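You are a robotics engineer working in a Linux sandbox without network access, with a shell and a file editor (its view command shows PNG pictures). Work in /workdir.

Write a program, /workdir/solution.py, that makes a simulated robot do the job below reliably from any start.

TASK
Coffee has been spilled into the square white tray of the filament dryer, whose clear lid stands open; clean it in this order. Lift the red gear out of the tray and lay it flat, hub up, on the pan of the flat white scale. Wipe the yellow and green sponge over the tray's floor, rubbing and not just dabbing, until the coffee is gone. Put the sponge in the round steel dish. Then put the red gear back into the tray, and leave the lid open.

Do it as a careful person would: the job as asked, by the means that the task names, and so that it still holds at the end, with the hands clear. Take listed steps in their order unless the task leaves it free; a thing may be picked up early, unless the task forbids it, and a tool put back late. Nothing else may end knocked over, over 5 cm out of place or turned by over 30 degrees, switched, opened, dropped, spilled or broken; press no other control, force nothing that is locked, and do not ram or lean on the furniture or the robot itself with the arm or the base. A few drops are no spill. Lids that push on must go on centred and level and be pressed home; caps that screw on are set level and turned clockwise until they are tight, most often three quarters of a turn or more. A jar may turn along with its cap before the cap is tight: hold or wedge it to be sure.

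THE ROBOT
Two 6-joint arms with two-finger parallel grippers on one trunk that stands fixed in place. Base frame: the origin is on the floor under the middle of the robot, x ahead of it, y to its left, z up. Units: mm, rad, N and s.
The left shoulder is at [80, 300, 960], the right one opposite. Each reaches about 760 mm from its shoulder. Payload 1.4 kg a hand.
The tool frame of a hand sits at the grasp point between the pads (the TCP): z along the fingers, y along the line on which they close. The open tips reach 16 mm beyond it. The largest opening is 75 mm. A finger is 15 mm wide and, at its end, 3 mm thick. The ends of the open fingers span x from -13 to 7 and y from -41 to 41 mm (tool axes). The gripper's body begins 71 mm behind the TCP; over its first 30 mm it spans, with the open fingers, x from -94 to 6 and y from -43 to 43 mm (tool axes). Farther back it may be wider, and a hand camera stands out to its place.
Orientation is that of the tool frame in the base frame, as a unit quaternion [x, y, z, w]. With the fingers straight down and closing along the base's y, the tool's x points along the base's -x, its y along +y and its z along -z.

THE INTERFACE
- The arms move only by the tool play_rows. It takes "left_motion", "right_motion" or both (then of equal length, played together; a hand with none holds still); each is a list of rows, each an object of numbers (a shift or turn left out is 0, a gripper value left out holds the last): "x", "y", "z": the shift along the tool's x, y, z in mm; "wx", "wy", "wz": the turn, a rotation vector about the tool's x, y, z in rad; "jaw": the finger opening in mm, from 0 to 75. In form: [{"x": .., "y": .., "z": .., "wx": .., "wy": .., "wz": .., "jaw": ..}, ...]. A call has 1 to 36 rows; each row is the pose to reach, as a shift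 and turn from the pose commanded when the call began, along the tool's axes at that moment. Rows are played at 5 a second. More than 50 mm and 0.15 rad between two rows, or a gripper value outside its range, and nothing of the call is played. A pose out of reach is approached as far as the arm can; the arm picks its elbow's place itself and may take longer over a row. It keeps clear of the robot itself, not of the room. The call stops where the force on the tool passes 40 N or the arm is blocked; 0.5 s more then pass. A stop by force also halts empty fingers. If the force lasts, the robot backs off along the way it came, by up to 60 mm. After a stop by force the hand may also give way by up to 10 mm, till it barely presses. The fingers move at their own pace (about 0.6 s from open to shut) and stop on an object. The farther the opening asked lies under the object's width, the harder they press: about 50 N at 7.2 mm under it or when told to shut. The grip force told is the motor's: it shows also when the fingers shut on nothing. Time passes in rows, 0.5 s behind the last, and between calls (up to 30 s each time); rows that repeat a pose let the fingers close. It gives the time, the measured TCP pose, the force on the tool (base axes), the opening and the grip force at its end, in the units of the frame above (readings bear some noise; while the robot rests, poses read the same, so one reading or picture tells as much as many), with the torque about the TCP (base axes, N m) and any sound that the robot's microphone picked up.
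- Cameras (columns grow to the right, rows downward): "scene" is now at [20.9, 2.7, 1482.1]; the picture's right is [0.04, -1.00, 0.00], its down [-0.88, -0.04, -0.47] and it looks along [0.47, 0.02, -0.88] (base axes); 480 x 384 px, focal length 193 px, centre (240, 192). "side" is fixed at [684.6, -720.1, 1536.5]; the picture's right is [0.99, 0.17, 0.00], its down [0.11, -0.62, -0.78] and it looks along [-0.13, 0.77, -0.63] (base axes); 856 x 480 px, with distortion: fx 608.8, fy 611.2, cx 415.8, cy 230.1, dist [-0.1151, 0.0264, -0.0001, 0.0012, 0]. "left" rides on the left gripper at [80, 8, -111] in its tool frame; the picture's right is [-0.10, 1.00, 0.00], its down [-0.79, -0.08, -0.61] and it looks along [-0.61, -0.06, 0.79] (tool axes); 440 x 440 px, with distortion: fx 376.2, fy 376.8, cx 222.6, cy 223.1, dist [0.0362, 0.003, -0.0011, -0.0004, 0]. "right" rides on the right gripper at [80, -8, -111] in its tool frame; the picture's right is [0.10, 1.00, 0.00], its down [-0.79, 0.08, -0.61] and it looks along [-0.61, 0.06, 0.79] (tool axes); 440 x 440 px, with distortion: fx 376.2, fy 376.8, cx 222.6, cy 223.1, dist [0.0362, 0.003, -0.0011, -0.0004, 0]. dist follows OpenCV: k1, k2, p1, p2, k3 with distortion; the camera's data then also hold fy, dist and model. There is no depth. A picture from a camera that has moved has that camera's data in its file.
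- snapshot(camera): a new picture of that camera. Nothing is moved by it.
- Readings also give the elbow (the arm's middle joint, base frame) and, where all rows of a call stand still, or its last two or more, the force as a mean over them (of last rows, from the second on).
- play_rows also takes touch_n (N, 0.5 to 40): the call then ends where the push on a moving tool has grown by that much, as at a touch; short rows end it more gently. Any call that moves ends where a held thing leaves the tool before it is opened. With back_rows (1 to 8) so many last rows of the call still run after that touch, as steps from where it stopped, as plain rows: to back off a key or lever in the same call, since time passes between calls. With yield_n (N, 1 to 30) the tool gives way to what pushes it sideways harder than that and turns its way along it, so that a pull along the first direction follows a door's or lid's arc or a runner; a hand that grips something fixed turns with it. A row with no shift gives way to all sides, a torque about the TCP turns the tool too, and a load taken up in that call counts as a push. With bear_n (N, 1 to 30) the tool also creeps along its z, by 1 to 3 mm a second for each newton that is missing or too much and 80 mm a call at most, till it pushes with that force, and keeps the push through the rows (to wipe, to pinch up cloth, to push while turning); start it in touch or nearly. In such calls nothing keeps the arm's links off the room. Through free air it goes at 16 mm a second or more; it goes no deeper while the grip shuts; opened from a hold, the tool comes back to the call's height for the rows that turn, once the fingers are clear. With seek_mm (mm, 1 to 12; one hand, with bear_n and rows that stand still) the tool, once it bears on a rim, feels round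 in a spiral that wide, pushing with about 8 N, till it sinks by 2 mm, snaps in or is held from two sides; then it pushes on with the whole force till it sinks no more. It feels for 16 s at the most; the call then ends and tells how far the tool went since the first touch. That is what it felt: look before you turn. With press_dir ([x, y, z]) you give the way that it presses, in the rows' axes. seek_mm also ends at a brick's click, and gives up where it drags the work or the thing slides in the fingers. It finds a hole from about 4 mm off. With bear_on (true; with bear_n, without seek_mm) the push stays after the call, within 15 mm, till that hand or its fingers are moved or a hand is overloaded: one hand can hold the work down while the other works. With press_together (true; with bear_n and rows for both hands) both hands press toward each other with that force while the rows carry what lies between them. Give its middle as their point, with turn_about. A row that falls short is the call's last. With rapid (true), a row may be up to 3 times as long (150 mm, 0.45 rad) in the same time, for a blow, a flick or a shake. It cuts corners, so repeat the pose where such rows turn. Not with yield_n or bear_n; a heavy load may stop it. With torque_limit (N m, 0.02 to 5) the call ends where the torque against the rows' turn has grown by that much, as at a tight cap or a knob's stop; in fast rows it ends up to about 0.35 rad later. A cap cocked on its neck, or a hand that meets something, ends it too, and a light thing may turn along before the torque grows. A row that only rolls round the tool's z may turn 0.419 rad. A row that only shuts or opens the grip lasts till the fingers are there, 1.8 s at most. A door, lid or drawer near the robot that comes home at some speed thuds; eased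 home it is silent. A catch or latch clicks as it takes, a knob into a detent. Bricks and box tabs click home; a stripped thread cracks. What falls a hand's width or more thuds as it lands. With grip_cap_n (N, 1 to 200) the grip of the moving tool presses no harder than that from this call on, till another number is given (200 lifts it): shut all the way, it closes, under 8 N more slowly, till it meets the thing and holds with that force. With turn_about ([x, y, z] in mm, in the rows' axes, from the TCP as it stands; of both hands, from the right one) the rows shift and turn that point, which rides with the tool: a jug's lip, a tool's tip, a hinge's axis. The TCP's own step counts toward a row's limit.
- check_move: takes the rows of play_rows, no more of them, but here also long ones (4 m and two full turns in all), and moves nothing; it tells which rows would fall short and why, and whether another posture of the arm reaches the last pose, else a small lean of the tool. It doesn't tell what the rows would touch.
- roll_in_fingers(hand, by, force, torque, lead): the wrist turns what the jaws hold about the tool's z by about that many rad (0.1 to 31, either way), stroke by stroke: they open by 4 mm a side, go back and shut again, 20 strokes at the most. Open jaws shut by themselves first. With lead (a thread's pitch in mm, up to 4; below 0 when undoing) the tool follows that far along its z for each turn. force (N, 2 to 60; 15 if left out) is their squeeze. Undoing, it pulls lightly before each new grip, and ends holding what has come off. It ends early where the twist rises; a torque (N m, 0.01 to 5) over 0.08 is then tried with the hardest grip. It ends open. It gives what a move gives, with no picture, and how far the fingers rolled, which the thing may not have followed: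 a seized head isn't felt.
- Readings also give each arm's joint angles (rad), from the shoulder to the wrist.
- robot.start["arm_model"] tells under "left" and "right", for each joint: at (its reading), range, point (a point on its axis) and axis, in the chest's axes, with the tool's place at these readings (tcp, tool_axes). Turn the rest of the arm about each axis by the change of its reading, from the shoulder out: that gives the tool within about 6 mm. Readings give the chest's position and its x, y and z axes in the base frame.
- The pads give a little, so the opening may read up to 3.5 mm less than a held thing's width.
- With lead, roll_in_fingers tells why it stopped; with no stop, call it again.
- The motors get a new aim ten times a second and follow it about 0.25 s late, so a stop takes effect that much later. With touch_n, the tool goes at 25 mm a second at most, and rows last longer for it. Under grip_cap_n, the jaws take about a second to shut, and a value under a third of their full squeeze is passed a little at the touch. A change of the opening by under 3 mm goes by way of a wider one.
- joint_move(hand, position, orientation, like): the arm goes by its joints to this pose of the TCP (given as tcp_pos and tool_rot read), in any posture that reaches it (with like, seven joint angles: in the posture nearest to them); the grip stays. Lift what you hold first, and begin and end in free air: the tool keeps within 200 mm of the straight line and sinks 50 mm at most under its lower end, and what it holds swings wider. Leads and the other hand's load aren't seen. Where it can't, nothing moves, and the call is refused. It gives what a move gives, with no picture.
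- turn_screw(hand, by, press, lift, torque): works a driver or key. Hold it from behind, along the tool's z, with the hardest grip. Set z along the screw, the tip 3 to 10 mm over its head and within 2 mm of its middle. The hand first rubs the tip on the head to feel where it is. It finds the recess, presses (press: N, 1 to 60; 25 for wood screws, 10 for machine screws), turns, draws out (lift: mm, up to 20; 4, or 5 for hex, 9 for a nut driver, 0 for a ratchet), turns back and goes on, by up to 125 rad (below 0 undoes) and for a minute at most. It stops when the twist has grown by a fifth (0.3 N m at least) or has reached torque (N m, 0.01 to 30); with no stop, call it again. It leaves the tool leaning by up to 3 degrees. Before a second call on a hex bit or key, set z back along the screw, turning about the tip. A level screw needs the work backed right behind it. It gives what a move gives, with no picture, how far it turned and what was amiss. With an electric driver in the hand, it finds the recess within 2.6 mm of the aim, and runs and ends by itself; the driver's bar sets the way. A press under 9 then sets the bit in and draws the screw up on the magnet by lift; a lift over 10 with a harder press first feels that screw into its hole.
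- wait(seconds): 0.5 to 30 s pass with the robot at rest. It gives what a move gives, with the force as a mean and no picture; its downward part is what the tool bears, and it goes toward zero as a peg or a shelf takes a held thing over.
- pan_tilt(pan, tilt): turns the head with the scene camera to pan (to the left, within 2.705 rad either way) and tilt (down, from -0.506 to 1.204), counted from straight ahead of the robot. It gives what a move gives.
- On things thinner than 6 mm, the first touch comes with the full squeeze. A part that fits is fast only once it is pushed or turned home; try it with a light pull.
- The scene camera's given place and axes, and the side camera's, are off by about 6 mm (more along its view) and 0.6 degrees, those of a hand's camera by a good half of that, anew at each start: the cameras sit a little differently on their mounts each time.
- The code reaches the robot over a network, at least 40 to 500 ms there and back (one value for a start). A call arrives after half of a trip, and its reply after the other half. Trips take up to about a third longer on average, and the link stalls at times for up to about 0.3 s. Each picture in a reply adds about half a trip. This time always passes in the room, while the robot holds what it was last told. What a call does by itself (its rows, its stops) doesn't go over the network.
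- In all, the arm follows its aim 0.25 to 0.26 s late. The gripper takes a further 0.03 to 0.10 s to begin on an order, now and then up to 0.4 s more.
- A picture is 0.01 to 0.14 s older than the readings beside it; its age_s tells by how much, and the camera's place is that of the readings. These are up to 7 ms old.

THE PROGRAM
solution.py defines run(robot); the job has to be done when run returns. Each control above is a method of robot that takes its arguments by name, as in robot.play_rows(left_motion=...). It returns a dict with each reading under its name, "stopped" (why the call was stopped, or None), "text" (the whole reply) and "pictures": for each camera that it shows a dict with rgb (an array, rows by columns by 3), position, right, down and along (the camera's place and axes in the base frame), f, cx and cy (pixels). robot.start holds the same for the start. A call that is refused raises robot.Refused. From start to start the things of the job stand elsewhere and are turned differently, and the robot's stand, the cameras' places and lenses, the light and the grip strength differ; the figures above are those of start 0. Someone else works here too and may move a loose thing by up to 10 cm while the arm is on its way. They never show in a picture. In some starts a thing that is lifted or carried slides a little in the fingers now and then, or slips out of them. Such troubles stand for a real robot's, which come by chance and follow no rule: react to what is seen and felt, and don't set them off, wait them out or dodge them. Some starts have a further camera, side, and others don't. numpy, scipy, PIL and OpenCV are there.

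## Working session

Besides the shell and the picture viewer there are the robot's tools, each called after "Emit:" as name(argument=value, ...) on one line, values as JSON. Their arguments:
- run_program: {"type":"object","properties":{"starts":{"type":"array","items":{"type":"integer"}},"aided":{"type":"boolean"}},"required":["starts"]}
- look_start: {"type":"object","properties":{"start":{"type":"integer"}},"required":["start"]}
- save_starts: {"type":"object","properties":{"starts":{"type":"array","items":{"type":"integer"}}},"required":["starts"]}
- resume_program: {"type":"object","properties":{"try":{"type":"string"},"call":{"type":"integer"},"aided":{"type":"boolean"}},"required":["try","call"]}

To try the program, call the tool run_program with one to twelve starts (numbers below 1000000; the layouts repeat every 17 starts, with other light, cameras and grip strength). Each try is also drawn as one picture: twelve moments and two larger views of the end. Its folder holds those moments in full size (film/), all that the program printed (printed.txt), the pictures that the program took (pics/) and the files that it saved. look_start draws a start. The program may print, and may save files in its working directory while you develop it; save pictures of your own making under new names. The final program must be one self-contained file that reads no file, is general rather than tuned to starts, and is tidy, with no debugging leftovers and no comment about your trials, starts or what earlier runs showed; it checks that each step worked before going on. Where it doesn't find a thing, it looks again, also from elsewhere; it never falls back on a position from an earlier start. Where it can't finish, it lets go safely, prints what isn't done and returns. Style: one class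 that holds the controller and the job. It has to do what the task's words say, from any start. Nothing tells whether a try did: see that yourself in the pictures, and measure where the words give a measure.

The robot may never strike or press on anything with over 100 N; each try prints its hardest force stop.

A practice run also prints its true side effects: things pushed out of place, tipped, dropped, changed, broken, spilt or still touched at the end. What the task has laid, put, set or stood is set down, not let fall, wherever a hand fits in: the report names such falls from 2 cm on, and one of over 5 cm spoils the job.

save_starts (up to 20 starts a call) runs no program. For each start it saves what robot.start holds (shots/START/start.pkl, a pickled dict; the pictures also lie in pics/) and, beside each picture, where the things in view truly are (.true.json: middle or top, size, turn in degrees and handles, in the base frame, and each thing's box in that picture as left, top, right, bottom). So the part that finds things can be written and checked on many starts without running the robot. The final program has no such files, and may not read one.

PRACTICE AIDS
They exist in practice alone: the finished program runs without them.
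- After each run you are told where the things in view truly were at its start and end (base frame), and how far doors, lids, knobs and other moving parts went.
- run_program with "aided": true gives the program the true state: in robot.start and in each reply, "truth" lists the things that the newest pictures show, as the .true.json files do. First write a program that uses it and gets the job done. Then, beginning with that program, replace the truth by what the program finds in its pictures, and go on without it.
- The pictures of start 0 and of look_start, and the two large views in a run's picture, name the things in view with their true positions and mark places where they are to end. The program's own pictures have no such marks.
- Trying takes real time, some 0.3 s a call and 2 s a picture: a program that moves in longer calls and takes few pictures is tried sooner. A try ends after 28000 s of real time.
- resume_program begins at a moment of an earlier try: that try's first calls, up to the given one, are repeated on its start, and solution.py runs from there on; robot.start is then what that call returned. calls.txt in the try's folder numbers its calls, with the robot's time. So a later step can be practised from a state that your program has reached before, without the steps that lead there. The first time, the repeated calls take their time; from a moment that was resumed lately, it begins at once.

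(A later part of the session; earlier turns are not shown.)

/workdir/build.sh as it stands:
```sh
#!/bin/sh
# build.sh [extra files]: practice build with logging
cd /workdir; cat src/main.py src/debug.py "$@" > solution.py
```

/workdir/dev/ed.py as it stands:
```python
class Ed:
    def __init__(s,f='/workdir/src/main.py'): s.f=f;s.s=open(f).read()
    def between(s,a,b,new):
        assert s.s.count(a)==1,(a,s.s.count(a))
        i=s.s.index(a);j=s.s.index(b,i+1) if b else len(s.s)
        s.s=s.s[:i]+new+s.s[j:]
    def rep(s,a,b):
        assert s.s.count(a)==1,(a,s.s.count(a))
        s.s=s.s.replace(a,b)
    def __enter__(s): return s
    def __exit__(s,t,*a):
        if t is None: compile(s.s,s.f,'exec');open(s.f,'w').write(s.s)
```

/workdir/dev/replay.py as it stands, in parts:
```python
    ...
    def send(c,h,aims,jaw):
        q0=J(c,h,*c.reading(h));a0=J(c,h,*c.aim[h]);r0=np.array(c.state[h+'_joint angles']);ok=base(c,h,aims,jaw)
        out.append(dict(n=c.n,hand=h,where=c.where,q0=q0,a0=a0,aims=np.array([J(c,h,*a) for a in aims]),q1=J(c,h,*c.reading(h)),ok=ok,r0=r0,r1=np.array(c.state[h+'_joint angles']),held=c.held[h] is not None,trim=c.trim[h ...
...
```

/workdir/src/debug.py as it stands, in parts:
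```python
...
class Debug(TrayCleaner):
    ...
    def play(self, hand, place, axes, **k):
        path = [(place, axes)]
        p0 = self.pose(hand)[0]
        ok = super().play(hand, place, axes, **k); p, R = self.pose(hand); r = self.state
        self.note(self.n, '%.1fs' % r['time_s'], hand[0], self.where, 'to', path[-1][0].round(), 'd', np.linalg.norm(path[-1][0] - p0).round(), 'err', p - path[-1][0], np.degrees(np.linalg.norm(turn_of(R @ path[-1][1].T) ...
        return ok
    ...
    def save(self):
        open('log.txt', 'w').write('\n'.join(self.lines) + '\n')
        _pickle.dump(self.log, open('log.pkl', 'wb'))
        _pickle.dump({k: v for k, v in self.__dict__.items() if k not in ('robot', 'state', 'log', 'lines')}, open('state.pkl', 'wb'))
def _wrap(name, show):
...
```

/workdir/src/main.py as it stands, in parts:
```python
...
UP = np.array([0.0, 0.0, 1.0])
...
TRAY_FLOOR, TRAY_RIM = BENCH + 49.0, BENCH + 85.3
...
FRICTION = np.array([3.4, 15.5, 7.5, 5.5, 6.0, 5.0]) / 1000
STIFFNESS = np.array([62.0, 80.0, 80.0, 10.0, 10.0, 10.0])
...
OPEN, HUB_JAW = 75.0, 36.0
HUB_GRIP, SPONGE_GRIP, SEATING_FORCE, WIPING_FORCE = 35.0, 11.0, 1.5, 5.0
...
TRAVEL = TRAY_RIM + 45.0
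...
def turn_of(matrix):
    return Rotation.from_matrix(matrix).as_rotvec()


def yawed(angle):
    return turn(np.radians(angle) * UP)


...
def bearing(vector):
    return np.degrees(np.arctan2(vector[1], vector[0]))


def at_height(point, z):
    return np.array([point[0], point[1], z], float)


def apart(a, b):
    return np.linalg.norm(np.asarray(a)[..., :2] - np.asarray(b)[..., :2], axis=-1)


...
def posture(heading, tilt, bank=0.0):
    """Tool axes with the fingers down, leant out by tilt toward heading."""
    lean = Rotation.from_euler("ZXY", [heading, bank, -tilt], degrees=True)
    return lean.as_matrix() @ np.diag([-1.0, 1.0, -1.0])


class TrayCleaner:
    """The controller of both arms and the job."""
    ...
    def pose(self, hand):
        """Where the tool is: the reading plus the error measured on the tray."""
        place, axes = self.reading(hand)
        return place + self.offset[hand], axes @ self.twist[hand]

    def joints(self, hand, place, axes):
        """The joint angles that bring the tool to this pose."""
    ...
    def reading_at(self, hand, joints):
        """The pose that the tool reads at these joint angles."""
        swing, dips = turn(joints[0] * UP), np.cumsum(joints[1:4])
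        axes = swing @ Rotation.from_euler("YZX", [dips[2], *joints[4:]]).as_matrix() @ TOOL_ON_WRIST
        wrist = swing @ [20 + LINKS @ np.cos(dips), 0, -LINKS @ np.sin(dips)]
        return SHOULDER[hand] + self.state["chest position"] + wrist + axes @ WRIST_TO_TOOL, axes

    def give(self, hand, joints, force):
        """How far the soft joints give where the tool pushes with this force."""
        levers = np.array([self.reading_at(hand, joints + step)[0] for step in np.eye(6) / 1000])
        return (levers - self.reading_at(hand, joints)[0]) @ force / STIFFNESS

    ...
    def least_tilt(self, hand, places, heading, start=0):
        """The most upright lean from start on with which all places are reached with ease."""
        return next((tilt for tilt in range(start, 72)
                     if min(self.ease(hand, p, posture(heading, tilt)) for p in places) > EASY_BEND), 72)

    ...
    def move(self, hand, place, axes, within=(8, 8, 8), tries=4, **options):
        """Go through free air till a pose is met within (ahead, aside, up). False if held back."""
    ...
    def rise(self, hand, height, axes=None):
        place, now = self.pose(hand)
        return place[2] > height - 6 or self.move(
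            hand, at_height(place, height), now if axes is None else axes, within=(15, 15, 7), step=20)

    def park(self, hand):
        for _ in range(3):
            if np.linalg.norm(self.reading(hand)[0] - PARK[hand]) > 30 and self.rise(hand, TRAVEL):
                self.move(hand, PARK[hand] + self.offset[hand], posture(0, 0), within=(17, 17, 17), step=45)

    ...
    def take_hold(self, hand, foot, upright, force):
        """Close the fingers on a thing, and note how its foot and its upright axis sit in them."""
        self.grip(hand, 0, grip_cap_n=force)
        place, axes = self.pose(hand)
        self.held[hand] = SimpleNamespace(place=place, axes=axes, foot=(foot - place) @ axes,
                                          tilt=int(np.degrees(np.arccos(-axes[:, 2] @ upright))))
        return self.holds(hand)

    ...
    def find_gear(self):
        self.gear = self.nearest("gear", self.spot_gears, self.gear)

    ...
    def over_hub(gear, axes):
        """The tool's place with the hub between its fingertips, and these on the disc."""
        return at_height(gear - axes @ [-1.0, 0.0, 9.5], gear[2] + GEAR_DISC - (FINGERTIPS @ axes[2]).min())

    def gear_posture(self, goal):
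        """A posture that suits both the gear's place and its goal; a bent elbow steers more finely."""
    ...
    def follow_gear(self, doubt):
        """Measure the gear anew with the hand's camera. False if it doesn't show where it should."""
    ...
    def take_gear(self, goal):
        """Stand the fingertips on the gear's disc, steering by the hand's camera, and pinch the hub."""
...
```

```bash
cd /workdir; cat > dev/lag3.py <<'E'
import sys,glob,pickle,numpy as np
sys.path.insert(0,'src')
from main import *
np.set_printoptions(precision=0,suppress=True,linewidth=200,formatter={'float':lambda x:'%4.0f'%x})
run=sys.argv[1];a,b=map(int,sys.argv[2:4])
S=pickle.load(open(f'runs/{run}/sends.pkl','rb'));L=pickle.load(open(f'runs/{run}/log.pkl','rb'))
c=TrayCleaner(SimpleNamespace(start=L[0][1]))
for s in S:
    if not a<=s['n']<=b: continue
    h=s['hand'];r=L[s['n']][1];q=s['q1'];p,A=c.reading_at(h,q)
    Jm=np.array([np.r_[(c.reading_at(h,q+e)[0]-p)/1000,turn_of(c.reading_at(h,q+e)[1]@A.T)]/1e-5 for e in np.eye(6)*1e-5])
    tau=Jm@np.r_[r[h+'_ft_force'],r[h+'_wrist_torque']]
    raw=s['r1'][[0,1,3,4,5,6]]
    print(s['n'],'lagF',(-tau/STIFFNESS*1e3)[1:4],'cmd-derived',(s['aims'][-1]-q)[1:4]*1e3,'derived-raw',(q-raw)[1:4]*1e3,'moved raw',(s['r1']-s['r0'])[[1,3,4]]*1e3,'drag',s['drag'][1:4]*1e3,'bend %.2f'%q[2])
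E
python dev/lag3.py 021_start30021 15 70
```

```text
16 lagF [ -31  -44 -287] cmd-derived [  14  -19    8] derived-raw [-1571 -243  244] moved raw [ 842 -1089 -148] drag [  16   -8    6] bend 0.56
18 lagF [   6   20   91] cmd-derived [  -6    0    5] derived-raw [-1570 -241  242] moved raw [-903 1135  100] drag [ -16    8    6] bend 1.70
21 lagF [ -28  -40 -267] cmd-derived [  20  -41   32] derived-raw [-1573 -235  235] moved raw [1030 -1159 -316] drag [  16   -8    6] bend 0.55
23 lagF [  18   30  200] cmd-derived [   4    0   -7] derived-raw [-1570 -243  243] moved raw [  28   58  -70] drag [  16    8   -6] bend 0.60
24 lagF [  -5    0   26] cmd-derived [  -8   -3   -8] derived-raw [-1575 -233  237] moved raw [  -5  -35   26] drag [ -16    8   -6] bend 0.57
25 lagF [  10   17  122] cmd-derived [ -11    7   -9] derived-raw [-1574 -236  238] moved raw [   2   10  -17] drag [ -16    8   -6] bend 0.58
26 lagF [  13   27  194] cmd-derived [ -17    0   -4] derived-raw [-1569 -244  244] moved raw [  -6   37  -28] drag [ -16    8   -6] bend 0.61
28 lagF [  15   16   87] cmd-derived [   2   16  -10] derived-raw [-1572 -238  241] moved raw [   4    8  -30] drag [  -7    8   -6] bend 0.62
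29 lagF [   1   -4  -40] cmd-derived [  10   -1    1] derived-raw [-1573 -235  237] moved raw [   5   53  -37] drag [  14    8   -6] bend 0.68
30 lagF [  -0    6   51] cmd-derived [  -6  -11    2] derived-raw [-1577 -229  232] moved raw [  -7  -39   39] drag [ -16   -8    6] bend 0.64
31 lagF [ -14  -25 -167] cmd-derived [  14   -1   -7] derived-raw [-1575 -233  237] moved raw [  12   16  -16] drag [  16    8   -6] bend 0.66
33 lagF [  20   31  197] cmd-derived [ -19   21  -21] derived-raw [-1572 -240  242] moved raw [   0   12  -19] drag [ -16    8   -6] bend 0.66
34 lagF [ -15  -22 -139] cmd-derived [  10  -11    6] derived-raw [-1572 -237  239] moved raw [  -5   -3   19] drag [ -16    8   -6] bend 0.66
38 lagF [  22   26  160] cmd-derived [  -4  -12    8] derived-raw [-1574 -235  237] moved raw [ -41 -166  168] drag [   0    0    0] bend 0.49
39 lagF [  13   17  110] cmd-derived [   0   -1    0] derived-raw [-1574 -235  236] moved raw [   0    0    0] drag [   0    0    0] bend 0.49
41 lagF [   2   11   68] cmd-derived [ -11   10   -3] derived-raw [-1571 -240  241] moved raw [-1019 1201  288] drag [ -16    8    6] bend 1.70
44 lagF [ -27  -41 -285] cmd-derived [  17  -26   11] derived-raw [-1571 -240  240] moved raw [1028 -1166 -305] drag [  16   -8    6] bend 0.54
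46 lagF [  14    6  -11] cmd-derived [   5   30  -31] derived-raw [-1575 -235  237] moved raw [  35   26  -58] drag [  16    8   -6] bend 0.57
48 lagF [  10   25  186] cmd-derived [ -14   -2  -10] derived-raw [-1573 -237  238] moved raw [  -4   79  -75] drag [ -16    8   -6] bend 0.64
49 lagF [  -9  -10  -54] cmd-derived [  -7   -1  -10] derived-raw [-1573 -239  242] moved raw [  -1  -14    5] drag [ -16    8   -6] bend 0.63
51 lagF [  11   24  166] cmd-derived [  -8    1   -7] derived-raw [-1574 -235  237] moved raw [   0   38  -41] drag [ -16    8   -6] bend 0.67
52 lagF [ -15  -22 -137] cmd-derived [   7  -11    9] derived-raw [-1572 -241  242] moved raw [   0    4    7] drag [ -16    8   -6] bend 0.67
56 lagF [ -32  -43 -288] cmd-derived [ -12   15  -12] derived-raw [-1572 -238  241] moved raw [ -34 -185  179] drag [ -16   -8    6] bend 0.48
57 lagF [   6   22  190] cmd-derived [ -26    9  -19] derived-raw [-1574 -234  237] moved raw [   0   64  -33] drag [ -16    8   -6] bend 0.54
58 lagF [ -21  -29 -191] cmd-derived [   7   -5   -3] derived-raw [-1576 -232  234] moved raw [ -14  -59   39] drag [ -16   -8    6] bend 0.49
59 lagF [  10   16  102] cmd-derived [   2  -19    1] derived-raw [-1572 -239  241] moved raw [  18   94  -67] drag [  16    8   -6] bend 0.57
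61 lagF [ -17  -20 -115] cmd-derived [  -6  -13    1] derived-raw [-1574 -236  239] moved raw [ -11  -52   53] drag [ -16   -8    6] bend 0.53
62 lagF [   2   18  105] cmd-derived [ -14    7  -19] derived-raw [-1572 -239  240] moved raw [-741 1175 -418] drag [ -16    8   -6] bend 1.70
65 lagF [  11    8   15] cmd-derived [  11    5  -15] derived-raw [-1573 -238  239] moved raw [ 136  141 -275] drag [  16    8   -6] bend 1.84
66 lagF [  24   18   34] cmd-derived [  23   13  -15] derived-raw [-1571 -239  240] moved raw [  40   21  -82] drag [  16    8   -6] bend 1.86
67 lagF [  42   31   63] cmd-derived [  35   20   -4] derived-raw [-1571 -239  239] moved raw [   9    2  -41] drag [  16    8   -6] bend 1.86
70 lagF [   3  -17 -101] cmd-derived [  24   -6   -1] derived-raw [-1573 -240  242] moved raw [   0   -2    2] drag [  16    8   -6] bend 1.86
```

```bash
cd /workdir; python - <<'E'
import pickle,numpy as np
np.set_printoptions(precision=1,suppress=True,linewidth=200)
rows=pickle.load(open('v/rows.pkl','rb'))
g=lambda k:np.array([r[k] for r in rows])
raw,trim,d,bend,drag,dq,rdq=map(g,('raw','trim','d','bend','drag','dq','raw_dq'));dist=np.linalg.norm(d,axis=1)
for lo,hi in ((.4,.52),(.52,.58),(.58,.66),(.66,.75),(.75,.9),(.9,1.2),(1.2,3)):
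    o='%.2f-%.2f'%(lo,hi)
    for a,b in ((0,12),(12,30),(30,100),(100,999)):
        k=(bend>=lo)&(bend<hi)&(dist>=a)&(dist<b)
        o+=' | n%3d z %+4.1f ±%3.1f x %+4.1f ±%3.1f'%(k.sum(),raw[k,2].mean(),raw[k,2].std(),raw[k,0].mean(),raw[k,0].std()) if k.sum()>2 else ' | '+' '*28
    print(o)
k=(bend<.75)&(dist<30)
for r in sorted([r for r,x in zip(rows,k) if x],key=lambda r:-abs(r['raw'][2]))[:28]:
    print(r['run'],r['n'],'d',r['d'],'raw',r['raw'],'trim',r['trim'],'dq',r['dq'][1:4]*1e3,'moved',r['raw_dq'][1:4]*1e3,'drag',r['drag'][1:4]*1e3,'%.2f'%r['bend'])
E
```

```text
0.40-0.52 | n  9 z +1.6 ±3.8 x +0.9 ±2.1 | n 12 z -0.4 ±5.5 x -0.1 ±1.7 | n 62 z -1.7 ±3.6 x -0.7 ±1.3 | n 40 z -2.3 ±2.4 x -0.8 ±1.3
0.52-0.58 | n 15 z +2.3 ±4.6 x +0.2 ±1.9 | n 17 z -3.2 ±5.3 x -1.8 ±1.4 | n 29 z -1.6 ±2.6 x -1.1 ±1.5 | n 52 z -2.0 ±1.5 x -0.7 ±1.0
0.58-0.66 | n 33 z +1.3 ±3.4 x +0.2 ±1.7 | n  6 z -1.0 ±4.7 x -0.4 ±3.1 | n 17 z -1.2 ±2.3 x -0.8 ±0.9 | n 30 z -2.5 ±0.8 x -1.0 ±1.2
0.66-0.75 | n  3 z +1.9 ±5.3 x +0.6 ±0.4 | n  3 z -0.9 ±0.6 x -0.8 ±0.2 | n 14 z -2.5 ±1.7 x -0.7 ±0.6 | n 17 z -1.7 ±0.9 x -1.0 ±0.9
0.75-0.90 |                              | n  6 z -1.8 ±1.3 x -1.3 ±0.7 | n 19 z -3.2 ±1.4 x -1.4 ±0.7 | n 13 z -1.9 ±0.8 x -0.9 ±1.3
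0.90-1.20 | n 11 z +0.3 ±2.1 x -0.1 ±1.8 | n 12 z -1.3 ±1.2 x -0.9 ±1.1 | n 13 z -2.1 ±1.3 x -1.1 ±1.1 | n 20 z -1.5 ±0.7 x -0.9 ±0.7
1.20-3.00 | n 38 z -1.8 ±1.4 x -1.6 ±1.4 | n 70 z -2.0 ±1.4 x -1.6 ±0.9 | n161 z -1.2 ±1.7 x -1.8 ±1.3 | n284 z +0.3 ±1.8 x -0.9 ±1.0
021_start30021 59 d [ -0.6  -0.5 -20.8] raw [ -5.2  -1.1 -15.8] trim [ 1.1  0.2 -6.6] dq [  8.4  61.6 -54.2] moved [ 18.  94. -67.] drag [15.5  7.5 -5.5] 0.57
020_start30021 44 d [ -3.7  -3.4 -24.5] raw [ -3.8   1.6 -15.7] trim [-0.3 -2.1 -7. ] dq [ -1.3  87.2 -64.2] moved [ 13. 108. -71.] drag [15.5  7.5 -5.5] 0.56
021_start30021 58 d [ 4.8  1.5 13. ] raw [-0.4  0.1 12.3] trim [2.2 0.7 1.9] dq [  5.9 -55.4  27.6] moved [-14. -59.  39.] drag [-15.5  -7.5   5.5] 0.49
020_start30021 124 d [ 0.6  1.5 -2.1] raw [ 1.7 -0.6  9.2] trim [ 2.  -0.2  4.9] dq [ 7.1 -6.   0.3] moved [ -4. -18.  10.] drag [-15.5   7.5  -5.5] 0.58
021_start30021 23 d [  3.8   1.4 -19.9] raw [-3.2 -0.6 -9.2] trim [1.  0.8 4. ] dq [ 19.8  42.5 -64.4] moved [ 28.  58. -70.] drag [15.5  7.5 -5.5] 0.60
021_start30021 34 d [-3.9 -0.1 -7.3] raw [ 0.9 -0.1  9.2] trim [ 1.7 -0.3  1.7] dq [ 20.3 -19.   27.8] moved [-5. -3. 19.] drag [-15.5   7.5  -5.5] 0.66
020_start30021 51 d [ 4.3 -1.5 13.9] raw [3.  0.2 9.1] trim [ 2.  -0.7  3.9] dq [  2.8 -49.   24.7] moved [ -3. -60.  21.] drag [-15.5  -7.5  -5.5] 0.44
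020_start30021 85 d [-0.5 -0.4 -2.3] raw [1.5 2.5 8.7] trim [ 2.1 -0.9  3.1] dq [ 13.  -23.1  22. ] moved [ -4. -17.  15.] drag [-9.5  7.5 -5.5] 0.57
020_start30021 98 d [  1.7  -0.1 -10.7] raw [-2.9  2.2 -7.7] trim [ 1.3 -0.1  2.4] dq [  9.8  26.8 -42. ] moved [ 14.  40. -44.] drag [15.5  7.5 -5.5] 0.57
021_start30021 28 d [ 2.4 -1.8 -9.3] raw [ 1.9 -0.4  7.2] trim [ 1.3 -0.8  1.8] dq [  9.   22.3 -37.7] moved [  4.   8. -30.] drag [-6.8  7.5 -5.5] 0.62
019_start30017 104 d [  3.7   1.1 -29.6] raw [-2.5  1.3 -6.9] trim [1.9 0.3 5.3] dq [ 71.3 -23.  -18.4] moved [ 78. -10. -23.] drag [15.5  7.5 -5.5] 0.48
019_start30008 23 d [  8.3  -3.3 -27.4] raw [ 0.9 -0.1 -6.6] trim [ 0.7 -0.6  0.8] dq [ 61.8  -8.  -48. ] moved [ 76. -11. -58.] drag [15.5 -0.8 -5.5] 0.51
020_start30021 110 d [-1.3 -0.6 -6.3] raw [4.1 0.1 6.6] trim [ 0.3 -1.9 -0.6] dq [ 24.8 -35.7  30.8] moved [ 19. -37.  12.] drag [15.5 -7.5  5.5] 0.42
020_start30021 108 d [-0.5 -0.7 -6.6] raw [2.6 1.2 6.4] trim [ 0.3 -1.9 -0.6] dq [ 31.  -46.7  36.1] moved [ 17. -35.  18.] drag [15.5 -7.5  5.5] 0.46
020_start30021 106 d [-0.4 -0.9 -6.1] raw [3.  1.5 6.4] trim [ 0.3 -1.9 -0.6] dq [ 29.8 -46.2  36.9] moved [ 21. -43.  23.] drag [15.5 -7.5  5.5] 0.49
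020_start30021 81 d [ 1.  -0.5 -2.5] raw [0.5 3.1 6.3] trim [ 2.1 -0.9  3.1] dq [ 7.8 -4.5 -3.8] moved [-2. -7.  3.] drag [-15.5   7.5  -5.5] 0.59
021_start30021 57 d [ -2.2  -0.3 -12.7] raw [-3.2 -1.  -6.3] trim [ 0.6  0.2 -4.8] dq [-12.4  70.7 -50.4] moved [  0.  64. -33.] drag [-15.5   7.5  -5.5] 0.54
020_start30021 63 d [-0.3  0.  -5.4] raw [2.3 2.1 6.2] trim [ 1.1 -0.2 -0.1] dq [ 19.2 -23.2  17.8] moved [ 10. -21.   7.] drag [15.5 -7.5  5.5] 0.58
020_start30021 104 d [-0.3 -0.5 -6.3] raw [2.8 0.6 6.2] trim [ 0.3 -1.9 -0.6] dq [ 39.  -68.1  58. ] moved [ 30. -60.  40.] drag [15.5 -7.5  5.5] 0.53
020_start30021 120 d [  3.4  -1.6 -11. ] raw [-2.  -0.3 -5.9] trim [ 2.1 -1.   3.3] dq [ 15.2  22.3 -50.2] moved [ 12.  46. -65.] drag [15.5  7.5 -5.5] 0.58
020_start30021 67 d [-0.6 -0.1 -5.7] raw [ 2.  -1.1  5.8] trim [ 1.1 -0.2 -0.1] dq [ 20.5 -26.2  21.4] moved [ 11. -21.  11.] drag [15.5 -7.5  5.5] 0.54
020_start30021 129 d [ -1.1  -0.3 -10.2] raw [ 5.4 -0.7  5.7] trim [-0.2 -0.6 -1. ] dq [  2.4  36.4 -39.1] moved [  6.  28. -57.] drag [15.5  7.5 -5.5] 0.62
020_start30021 65 d [-0.3  0.  -5.8] raw [1.8 0.1 5.6] trim [ 1.1 -0.2 -0.1] dq [ 22.7 -29.9  23.1] moved [ 12. -22.  12.] drag [15.5 -7.5  5.5] 0.56
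020_start30021 29 d [  5.5  -1.9 -14.6] raw [-1.8  1.  -5.5] trim [ 2.1 -0.6  3. ] dq [ 23.9  19.3 -55.5] moved [ 30.  21. -53.] drag [15.5  7.5 -5.5] 0.55
020_start30021 61 d [-0.1 -0.2 -5.3] raw [1.9 0.1 5.1] trim [ 1.1 -0.2 -0.1] dq [ 14.8 -12.5   7.3] moved [  7. -12.   2.] drag [15.5  7.5  5.5] 0.61
020_start30021 35 d [ 1.3  0.  -3.4] raw [2.8 1.  5.1] trim [ 1.5 -0.7  2.3] dq [ 19.8 -28.7  16.1] moved [ 14. -29.   8.] drag [15.5 -7.5 -5. ] 0.60
020_start30021 54 d [  4.4  -0.1 -18.1] raw [-2.8  1.  -5.1] trim [ 0.1 -0.5 -0.4] dq [ 26.6  24.5 -56.6] moved [ 33.  21. -42.] drag [15.5  7.5 -5.5] 0.56
020_start30021 141 d [  1.7   0.8 -10.2] raw [-1.4  1.5 -4.8] trim [1.  0.  2.3] dq [  6.1  35.5 -52. ] moved [  9.  45. -56.] drag [ 7.5  7.5 -5.5] 0.58
```

```bash
cd /workdir; python - <<'E'
import pickle,numpy as np
np.set_printoptions(precision=2,suppress=True,linewidth=200)
rows=pickle.load(open('v/rows.pkl','rb'))
for init in ((0,0,0),(1,0,1.5)):
  for g,gs in ((0,0),(.15,.15),(.3,.3),(.3,.1),(.45,.1),(.6,.6)):
    T={};E={0:[],1:[],2:[],3:[]}
    for r in rows:
        t=T.setdefault((r['run'],r['h']),np.array(init,float));e=r['raw']+t
        small=np.linalg.norm(r['d'])<30;st=r['bend']<.75
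        E[2*st+small].append(e);t-=(gs if st and small else g)*e
    print(init,g,gs,*[np.sqrt((np.array(E[k])**2).mean(0)) for k in range(4)])
E
cat > src/e7.py <<'E'

def experiment(c):
    # practice only: accuracy of small moves with a nearly straight elbow
    h='left';c.park(h);rng=np.random.default_rng(1)
    base=np.array([600.,130.,930.]);A=posture(-30,c.least_tilt(h,[base],-30)+3)
    def go(variant,place):
        if variant=='fast': c.play(h,place,A,step=15)
        elif variant=='slow': c.play(h,place,A,step=3)
        elif variant=='dither':
            c.play(h,place,A,step=15)
            q=c.joints(h,place+c.trim[h],A);s=np.sign(c.drag[h])*FRICTION
            c.send(h,[c.reading_at(h,q+k*s) for k in np.repeat([-1.5,1.3,-1.1,.9,-.7,.5,0],2)],None);c.drag[h]=np.zeros(6)
        return (c.pose(h)[0]-place)@yawed(-30)
    for variant,gain,fr in (('fast',.6,(15.5,7.5)),('fast',.15,(15.5,7.5)),('fast',.15,(13,6)),('fast',.15,(11,5)),('slow',.15,(15.5,7.5)),('slow',.15,(13,6)),('dither',.15,(15.5,7.5))):
        FRICTION[1:3]=np.array(fr)/1000;rng=np.random.default_rng(1);E=[];B=[]
        c.move(h,base,A)
        for k in range(24):
            place=base+rng.uniform(-1,1,3)*[2.5,2.5,10]
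            e=go(variant,place);E.append(e);B.append(c.joints(h,*c.pose(h))[2])
            c.trim[h]=np.clip(c.trim[h]-gain*yawed(-30)@e,-8,8)
        E=np.array(E);print(variant,gain,fr,'rms',np.sqrt((E**2).mean(0)).round(1),'max z %.1f'%abs(E[:,2]).max(),'bend %.2f'%np.mean(B),'trim',c.trim[h].round(1))
E
sed -i "s/if k not in ('robot', 'state', 'log', 'lines')}/if k not in ('robot', 'state', 'log', 'lines') and not callable(v)}/" src/debug.py; ./build.sh src/e7.py
```

```text
(0, 0, 0) 0 0 [1.67 0.9  2.01] [1.88 0.76 2.29] [1.45 1.03 3.11] [1.97 1.09 4.78]
(0, 0, 0) 0.15 0.15 [1.09 0.9  2.03] [1.21 0.66 1.86] [1.29 1.03 2.9 ] [1.85 0.91 4.83]
(0, 0, 0) 0.3 0.3 [1.11 0.93 2.18] [1.16 0.67 1.76] [1.33 1.04 2.95] [1.83 0.93 5.02]
(0, 0, 0) 0.3 0.1 [1.1  0.93 2.17] [1.16 0.67 1.76] [1.29 1.04 2.9 ] [1.94 0.9  5.01]
(0, 0, 0) 0.45 0.1 [1.14 0.98 2.32] [1.18 0.7  1.73] [1.32 1.07 3.  ] [2.02 0.9  5.3 ]
(0, 0, 0) 0.6 0.6 [1.2  1.03 2.48] [1.22 0.74 1.73] [1.4  1.1  3.13] [1.92 1.04 5.61]
(1, 0, 1.5) 0 0 [1.2  0.9  2.19] [1.31 0.76 1.59] [1.19 1.03 2.47] [2.13 1.09 5.09]
(1, 0, 1.5) 0.15 0.15 [1.02 0.9  2.18] [1.15 0.66 1.75] [1.25 1.03 2.7 ] [1.86 0.91 4.82]
(1, 0, 1.5) 0.3 0.3 [1.07 0.93 2.29] [1.16 0.67 1.76] [1.31 1.04 2.82] [1.84 0.93 5.02]
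(1, 0, 1.5) 0.3 0.1 [1.06 0.93 2.29] [1.16 0.67 1.76] [1.27 1.04 2.77] [1.94 0.9  5.01]
(1, 0, 1.5) 0.45 0.1 [1.11 0.98 2.41] [1.19 0.7  1.75] [1.32 1.07 2.9 ] [2.03 0.9  5.3 ]
(1, 0, 1.5) 0.6 0.6 [1.17 1.03 2.55] [1.23 0.74 1.76] [1.4  1.1  3.06] [1.92 1.04 5.61]
```

Emit:
run_program(starts=[30021,30028,30006], aided=true)

```text
start 30021: the program ran to its end; ended at 348 s after 200 calls; force stops 0; side effects: none; picture: runs/022_start30021/film.png
truly, at the start (base frame, mm): printed gear middle [601.0, 99.0, 818.0], turned -45.0 degrees; parts scale pan top [426.0, 151.0, 778.0], turned -45.0 degrees; sponge middle [531.0, -153.0, 776.0]; marble dish middle [700.0, -225.0, 781.0], turned 123.0 degrees; dryer chamber top [601.0, 35.0, 809.0], turned -45.0 degrees; printed bearing block middle [431.0, 346.0, 771.0], turned -45.0 degrees; print key middle [554.0, 378.0, 790.0], slid to -0.0 (shut 0.0, open 2.0); parts scale middle [414.0, 138.0, 769.0], turned -45.0 degrees; printer stop key middle [579.0, 353.0, 790.0], slid to -0.0 (shut 0.0, open 2.0); build plate middle [559.0, 488.0, 847.0], turned -45.0 degrees; filament spool middle [286.0, 499.0, 782.0], turned -25.0 degrees; bed carriage middle [559.0, 488.0, 836.0], slid to 0.0 (shut 0.0, open 130.0); parts scale tare button middle [392.0, 38.0, 779.0], slid to -0.0 (shut 0.0, open 2.0); glue stick middle [378.0, 612.0, 808.0], turned -45.0 degrees; filament printer middle [624.0, 522.0, 943.0], turned -45.0 degrees; print head middle [601.0, 531.0, 1017.0], slid to 0.0 (shut -60.0, open 60.0)
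truly, at the end (base frame, mm): printed gear middle [601.0, 99.0, 818.0], turned -45.0 degrees; parts scale pan top [426.0, 151.0, 778.0], turned -45.0 degrees; sponge middle [531.0, -153.0, 776.0]; marble dish middle [700.0, -225.0, 781.0], turned 123.0 degrees; dryer chamber top [601.0, 35.0, 809.0], turned -45.0 degrees; filament dryer lid middle [703.0, 137.0, 940.0], turned to 105.0 degrees (shut 0.0, open 105.0); filament dryer middle [601.0, 35.0, 802.0], turned -45.0 degrees; parts scale middle [414.0, 138.0, 769.0], turned -45.0 degrees; printer stop key middle [579.0, 353.0, 790.0], slid to -0.0 (shut 0.0, open 2.0); parts scale tare button middle [392.0, 38.0, 779.0], slid to -0.0 (shut 0.0, open 2.0); print key middle [554.0, 378.0, 790.0], slid to -0.0 (shut 0.0, open 2.0); filament dryer cord middle [839.0, 95.0, 774.0]; turntable switch middle [811.0, -31.0, 781.0], turned to -12.0 degrees (shut -12.0, open 12.0); printed bearing block middle [431.0, 346.0, 771.0], turned -45.0 degrees; filament dryer plug middle [913.0, 177.0, 781.0], turned -45.0 degrees; turntable plate middle [894.0, -4.0, 806.0], turned to 0.0 degrees (shut 0.0, open 360.0)
truly, parts that move: print key slides from 0 (shut) to 2 (open) mm: -0 at the start, -0 to -0 on the way, -0 at the end; printer stop key slides from 0 (shut) to 2 (open) mm: -0 at the start, -0 to -0 on the way, -0 at the end; bed carriage slides from 0 (shut) to 130 (open) mm: 0 at the start, 0 to 0 on the way, 0 at the end; parts scale tare button slides from 0 (shut) to 2 (open) mm: -0 at the start, -0 to -0 on the way, -0 at the end; print head slides from -60 (shut) to 60 (open) mm: 0 at the start, 0 to 0 on the way, 0 at the end; filament dryer lid turns from 0 (shut) to 105 (open) degrees: 105 at the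 start, 105 to 105 on the way, 105 at the end; turntable switch turns from -12 (shut) to 12 (open) degrees: -12 at the start, -12 to -12 on the way, -12 at the end; turntable plate turns from 0 (shut) to 360 (open) degrees: 0 at the start, 0 to 0 on the way, 0 at the end
fast 0.6 (15.5, 7.5) rms [0.9 1.1 2.2] max z 4.3 bend 0.72 trim [-0.1  0.4  1.6]
fast 0.15 (15.5, 7.5) rms [1.1 0.8 3.5] max z 9.9 bend 0.71 trim [-0.2 -0.3  0.8]
fast 0.15 (13, 6) rms [0.9 1.  2. ] max z 4.6 bend 0.71 trim [ 0.  -0.1  1.3]
fast 0.15 (11, 5) rms [0.8 1.  3.6] max z 8.8 bend 0.71 trim [ 0.4 -0.4  1. ]
slow 0.15 (15.5, 7.5) rms [1.  1.  2.4] max z 6.6 bend 0.71 trim [ 0.7 -0.1  1.3]
slow 0.15 (13, 6) rms [0.9 0.9 1.4] max z 2.6 bend 0.71 trim [ 0.2 -0.4  1.1]
dither 0.15 (15.5, 7.5) rms [0.9 0.6 2.4] max z 4.9 bend 0.71 trim [ 0.6 -0.1  1.3]

start 30028: the program ran to its end; ended at 394 s after 200 calls; force stops 0; side effects: none; picture: runs/022_start30028/film.png
truly, at the start (base frame, mm): printed gear middle [636.0, 134.0, 818.0], turned -45.0 degrees; parts scale pan top [462.0, 186.0, 778.0], turned -45.0 degrees; sponge middle [646.0, -194.0, 776.0]; marble dish middle [795.0, -107.0, 781.0], turned 125.0 degrees; dryer chamber top [636.0, 71.0, 809.0], turned -45.0 degrees; parts scale tare button middle [427.0, 74.0, 779.0], slid to -0.0 (shut 0.0, open 2.0); parts scale middle [449.0, 173.0, 769.0], turned -45.0 degrees; filament dryer switch middle [517.0, 51.0, 785.0], turned to -12.0 degrees (shut -12.0, open 12.0); printed bearing block middle [467.0, 382.0, 771.0], turned -45.0 degrees
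truly, at the end (base frame, mm): printed gear middle [636.0, 134.0, 818.0], turned -45.0 degrees; parts scale pan top [462.0, 186.0, 778.0], turned -45.0 degrees; sponge middle [646.0, -194.0, 776.0]; marble dish middle [795.0, -107.0, 781.0], turned 125.0 degrees; dryer chamber top [636.0, 71.0, 809.0], turned -45.0 degrees; filament dryer lid middle [738.0, 172.0, 940.0], turned to 105.0 degrees (shut 0.0, open 105.0); filament dryer middle [636.0, 71.0, 802.0], turned -45.0 degrees; filament dryer switch middle [517.0, 51.0, 785.0], turned to -12.0 degrees (shut -12.0, open 12.0); parts scale middle [449.0, 173.0, 769.0], turned -45.0 degrees; parts scale tare button middle [427.0, 74.0, 779.0], slid to -0.0 (shut 0.0, open 2.0); printer stop key middle [614.0, 388.0, 790.0], slid to -0.0 (shut 0.0, open 2.0); turntable switch middle [846.0, 5.0, 781.0], turned to -12.0 degrees (shut -12.0, open 12.0); print key middle [590.0, 413.0, 790.0], slid to -0.0 (shut 0.0, open 2.0); filament dryer cord middle [875.0, 130.0, 774.0]; printed bearing block middle [467.0, 382.0, 771.0], turned -45.0 degrees; turntable plate middle [930.0, 32.0, 806.0], turned to 0.0 degrees (shut 0.0, open 360.0)
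truly, parts that move: parts scale tare button slides from 0 (shut) to 2 (open) mm: -0 at the start, -0 to -0 on the way, -0 at the end; filament dryer switch turns from -12 (shut) to 12 (open) degrees: -12 at the start, -12 to -12 on the way, -12 at the end; print key slides from 0 (shut) to 2 (open) mm: -0 at the start, -0 to -0 on the way, -0 at the end; printer stop key slides from 0 (shut) to 2 (open) mm: -0 at the start, -0 to -0 on the way, -0 at the end; bed carriage slides from 0 (shut) to 130 (open) mm: 0 at the start, 0 to 0 on the way, 0 at the end; print head slides from -60 (shut) to 60 (open) mm: 0 at the start, 0 to 0 on the way, 0 at the end; filament dryer lid turns from 0 (shut) to 105 (open) degrees: 105 at the start, 105 to 105 on the way, 105 at the end; turntable switch turns from -12 (shut) to 12 (open) degrees: -12 at the start, -12 to -12 on the way, -12 at the end
fast 0.6 (15.5, 7.5) rms [0.8 1.  2.4] max z 6.2 bend 0.71 trim [-0.9  0.2  2. ]
fast 0.15 (15.5, 7.5) rms [0.8 0.8 1.6] max z 3.5 bend 0.71 trim [0.5 0.4 1.2]
fast 0.15 (13, 6) rms [0.9 0.7 2. ] max z 4.4 bend 0.71 trim [ 1.1 -0.   2. ]
fast 0.15 (11, 5) rms [1.1 0.7 2.2] max z 5.1 bend 0.71 trim [0.7 0.6 1.2]
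slow 0.15 (15.5, 7.5) rms [1.  0.9 2.3] max z 6.9 bend 0.71 trim [0.5 0.7 1.4]
slow 0.15 (13, 6) rms [0.8 0.8 2.4] max z 4.4 bend 0.71 trim [0.6 1.  0.3]
dither 0.15 (15.5, 7.5) rms [0.7 0.5 2. ] max z 4.5 bend 0.71 trim [1.1 0.2 1.6]

start 30006: the program ran to its end; ended at 434 s after 202 calls; force stops 0; side effects: gear red was dragged, not carried; picture: runs/022_start30006/film.png
truly, at the start (base frame, mm): printed gear middle [530.0, 99.0, 818.0], turned -45.0 degrees; parts scale pan top [356.0, 151.0, 778.0], turned -45.0 degrees; sponge middle [536.0, -232.0, 776.0]; marble dish middle [690.0, -144.0, 781.0], turned 135.0 degrees; dryer chamber top [530.0, 35.0, 809.0], turned -45.0 degrees; printed bearing block middle [361.0, 346.0, 771.0], turned -45.0 degrees; printer stop key middle [508.0, 353.0, 790.0], slid to -0.0 (shut 0.0, open 2.0); parts scale middle [343.0, 138.0, 769.0], turned -45.0 degrees; build plate middle [488.0, 488.0, 847.0], turned -45.0 degrees; bed carriage middle [488.0, 488.0, 836.0], slid to 0.0 (shut 0.0, open 130.0); filament spool middle [216.0, 499.0, 782.0], turned -25.0 degrees; filament printer middle [553.0, 522.0, 943.0], turned -45.0 degrees; filament dryer lid middle [632.0, 137.0, 940.0], turned to 105.0 degrees (shut 0.0, open 105.0); print head middle [531.0, 531.0, 1017.0], slid to 0.0 (shut -60.0, open 60.0); parts scale tare button middle [321.0, 38.0, 779.0], slid to -0.0 (shut 0.0, open 2.0); print head cable middle [561.0, 456.0, 1094.0]
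truly, at the end (base frame, mm): printed gear middle [596.0, 89.0, 818.0], turned -68.0 degrees; parts scale pan top [356.0, 151.0, 778.0], turned -45.0 degrees; sponge middle [536.0, -232.0, 776.0]; marble dish middle [690.0, -144.0, 781.0], turned 135.0 degrees; dryer chamber top [568.0, 34.0, 809.0], turned -68.0 degrees; filament dryer lid middle [701.0, 88.0, 940.0], turned to 105.0 degrees (shut 0.0, open 105.0); filament dryer middle [568.0, 34.0, 802.0], turned -68.0 degrees; filament dryer cord middle [777.0, 74.0, 774.0]; turntable switch middle [740.0, -31.0, 781.0], turned to -12.0 degrees (shut -12.0, open 12.0); filament dryer plug middle [837.0, 176.0, 781.0], turned -47.0 degrees; printer stop key middle [508.0, 353.0, 790.0], slid to -0.0 (shut 0.0, open 2.0); turntable plate middle [824.0, -4.0, 806.0], turned to 0.0 degrees (shut 0.0, open 360.0); display turntable middle [824.0, -4.0, 780.0], turned -45.0 degrees; parts scale middle [343.0, 138.0, 769.0], turned -45.0 degrees; parts scale tare button middle [321.0, 38.0, 779.0], slid to -0.0 (shut 0.0, open 2.0); lower guide tube middle [676.0, 451.0, 898.0]
truly, parts that move: printer stop key slides from 0 (shut) to 2 (open) mm: -0 at the start, -0 to -0 on the way, -0 at the end; bed carriage slides from 0 (shut) to 130 (open) mm: 0 at the start, 0 to 0 on the way, 0 at the end; filament dryer lid turns from 0 (shut) to 105 (open) degrees: 105 at the start, 98.4 to 105 on the way, 105 at the end; print head slides from -60 (shut) to 60 (open) mm: 0 at the start, 0 to 0 on the way, 0 at the end; parts scale tare button slides from 0 (shut) to 2 (open) mm: -0 at the start, -0 to -0 on the way, -0 at the end; printer gantry slides from 0 (shut) to 135 (open) mm: 0 at the start, 0 to 0 on the way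, 0 at the end; turntable switch turns from -12 (shut) to 12 (open) degrees: -12 at the start, -12 to -12 on the way, -12 at the end; turntable plate turns from 0 (shut) to 360 (open) degrees: -0 at the start, -0 to -0 on the way, 0 at the end
fast 0.6 (15.5, 7.5) rms [ 9.7 16.9  4. ] max z 7.7 bend 0.72 trim [-2.8 -8.   1.6]
fast 0.15 (15.5, 7.5) rms [ 8.  10.   3.1] max z 7.1 bend 0.70 trim [ 0.7 -1.   0.7]
fast 0.15 (13, 6) rms [1.2 1.1 2.7] max z 6.1 bend 0.71 trim [ 0.7 -0.   1.6]
fast 0.15 (11, 5) rms [1.  1.2 2.5] max z 4.2 bend 0.71 trim [ 1.4 -1.   2.1]
slow 0.15 (15.5, 7.5) rms [1.3 0.8 2.2] max z 5.6 bend 0.70 trim [ 0.8 -0.1  0.3]
slow 0.15 (13, 6) rms [0.8 0.9 1.7] max z 4.2 bend 0.71 trim [ 0.4 -0.3  1.4]
dither 0.15 (15.5, 7.5) rms [0.9 0.8 2.4] max z 5.6 bend 0.71 trim [ 1.1 -0.3  1.3]
```

```bash
cd /workdir; python - <<'E'
import sys;sys.path.insert(0,'dev')
from ed import Ed
with Ed() as e:
    e.rep('[3.4, 15.5, 7.5, 5.5, 6.0, 5.0]','[3.4, 13.5, 6.5, 5.5, 5.0, 5.0]')
    e.rep('self.trim[hand] + 0.6 * miss, -8, 8)','self.trim[hand] + 0.3 * miss, -6, 6)')
    e.rep('''    def grip(self, hand''','''    def bear_down(self, hand, force):
        """Let the tool sink till it rests on what lies just under it."""
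        place, axes = self.pose(hand)
        sink = self.give(hand, self.joints(hand, place, axes), -force * UP)
        self.drag[hand] = np.clip(self.drag[hand] + 12 * sink, -FRICTION, FRICTION)
        return self.play(hand, place, axes, push=-force * UP)

    def grip(self, hand''')
    e.between('''    def rise(self''','''    def park''','''    def rise(self, hand, height, axes=None):
        """Go straight up till the tool is about this high or higher."""
        for _ in range(3):
            place, now = self.pose(hand)
            if place[2] < height - 6 and not self.move(
                    hand, at_height(place, height), now if axes is None else axes, tries=1, step=20):
                return False
        return self.pose(hand)[0][2] > height - 12

''')
    e.between('''    def take_gear''','''    def lay_gear''','''    def take_gear(self, goal):
        """Stand the fingertips on the gear's disc, steering by the hand's camera, and pinch the hub."""
        self.find_gear()
        hand, axes, planned = "left", self.gear_posture(goal), self.gear
        level = yawed(bearing(axes[:, 1]) - 90)
        back = max(((self.gear[2] - TRAVEL) * axes[2, 0] - 38) / -axes[2, 2], 10)
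        lookout = at_height(self.gear - back * level[:, 0], TRAVEL)
        if not (self.rise(hand, TRAVEL) and self.move(hand, lookout, axes, within=(12, 12, 12), jaw=HUB_JAW)):
            return False
        heights = [24, 10, 0]
        for look in range(10):
            if not self.follow_gear(3 if look else 160) or apart(self.gear, planned) > 20:
                return False
            place, tool = self.over_hub(self.gear, axes), self.pose(hand)[0]
            if not heights:
                if np.all(np.abs((tool - place) @ level) < (3.2, 7, 5.5)):
                    return self.take_hold(hand, self.gear, UP, HUB_GRIP)
                heights = [12, 0]
            height = heights.pop(0)
            if tool[2] > TRAY_RIM + 25 and self.gear[2] < TRAY_FLOOR - 15:
                self.move(hand, at_height(place, TRAY_RIM + 15), axes)
            if height:
                moved = self.move(hand, place + height * UP, axes, within=(2.5, 4, 8), tries=2, step=10)
            else:
                moved = self.play(hand, place, axes, step=4) and self.bear_down(hand, SEATING_FORCE)
            if not moved:
                return False
        return False

''')
E
./build.sh
```

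```text
(no output)
```

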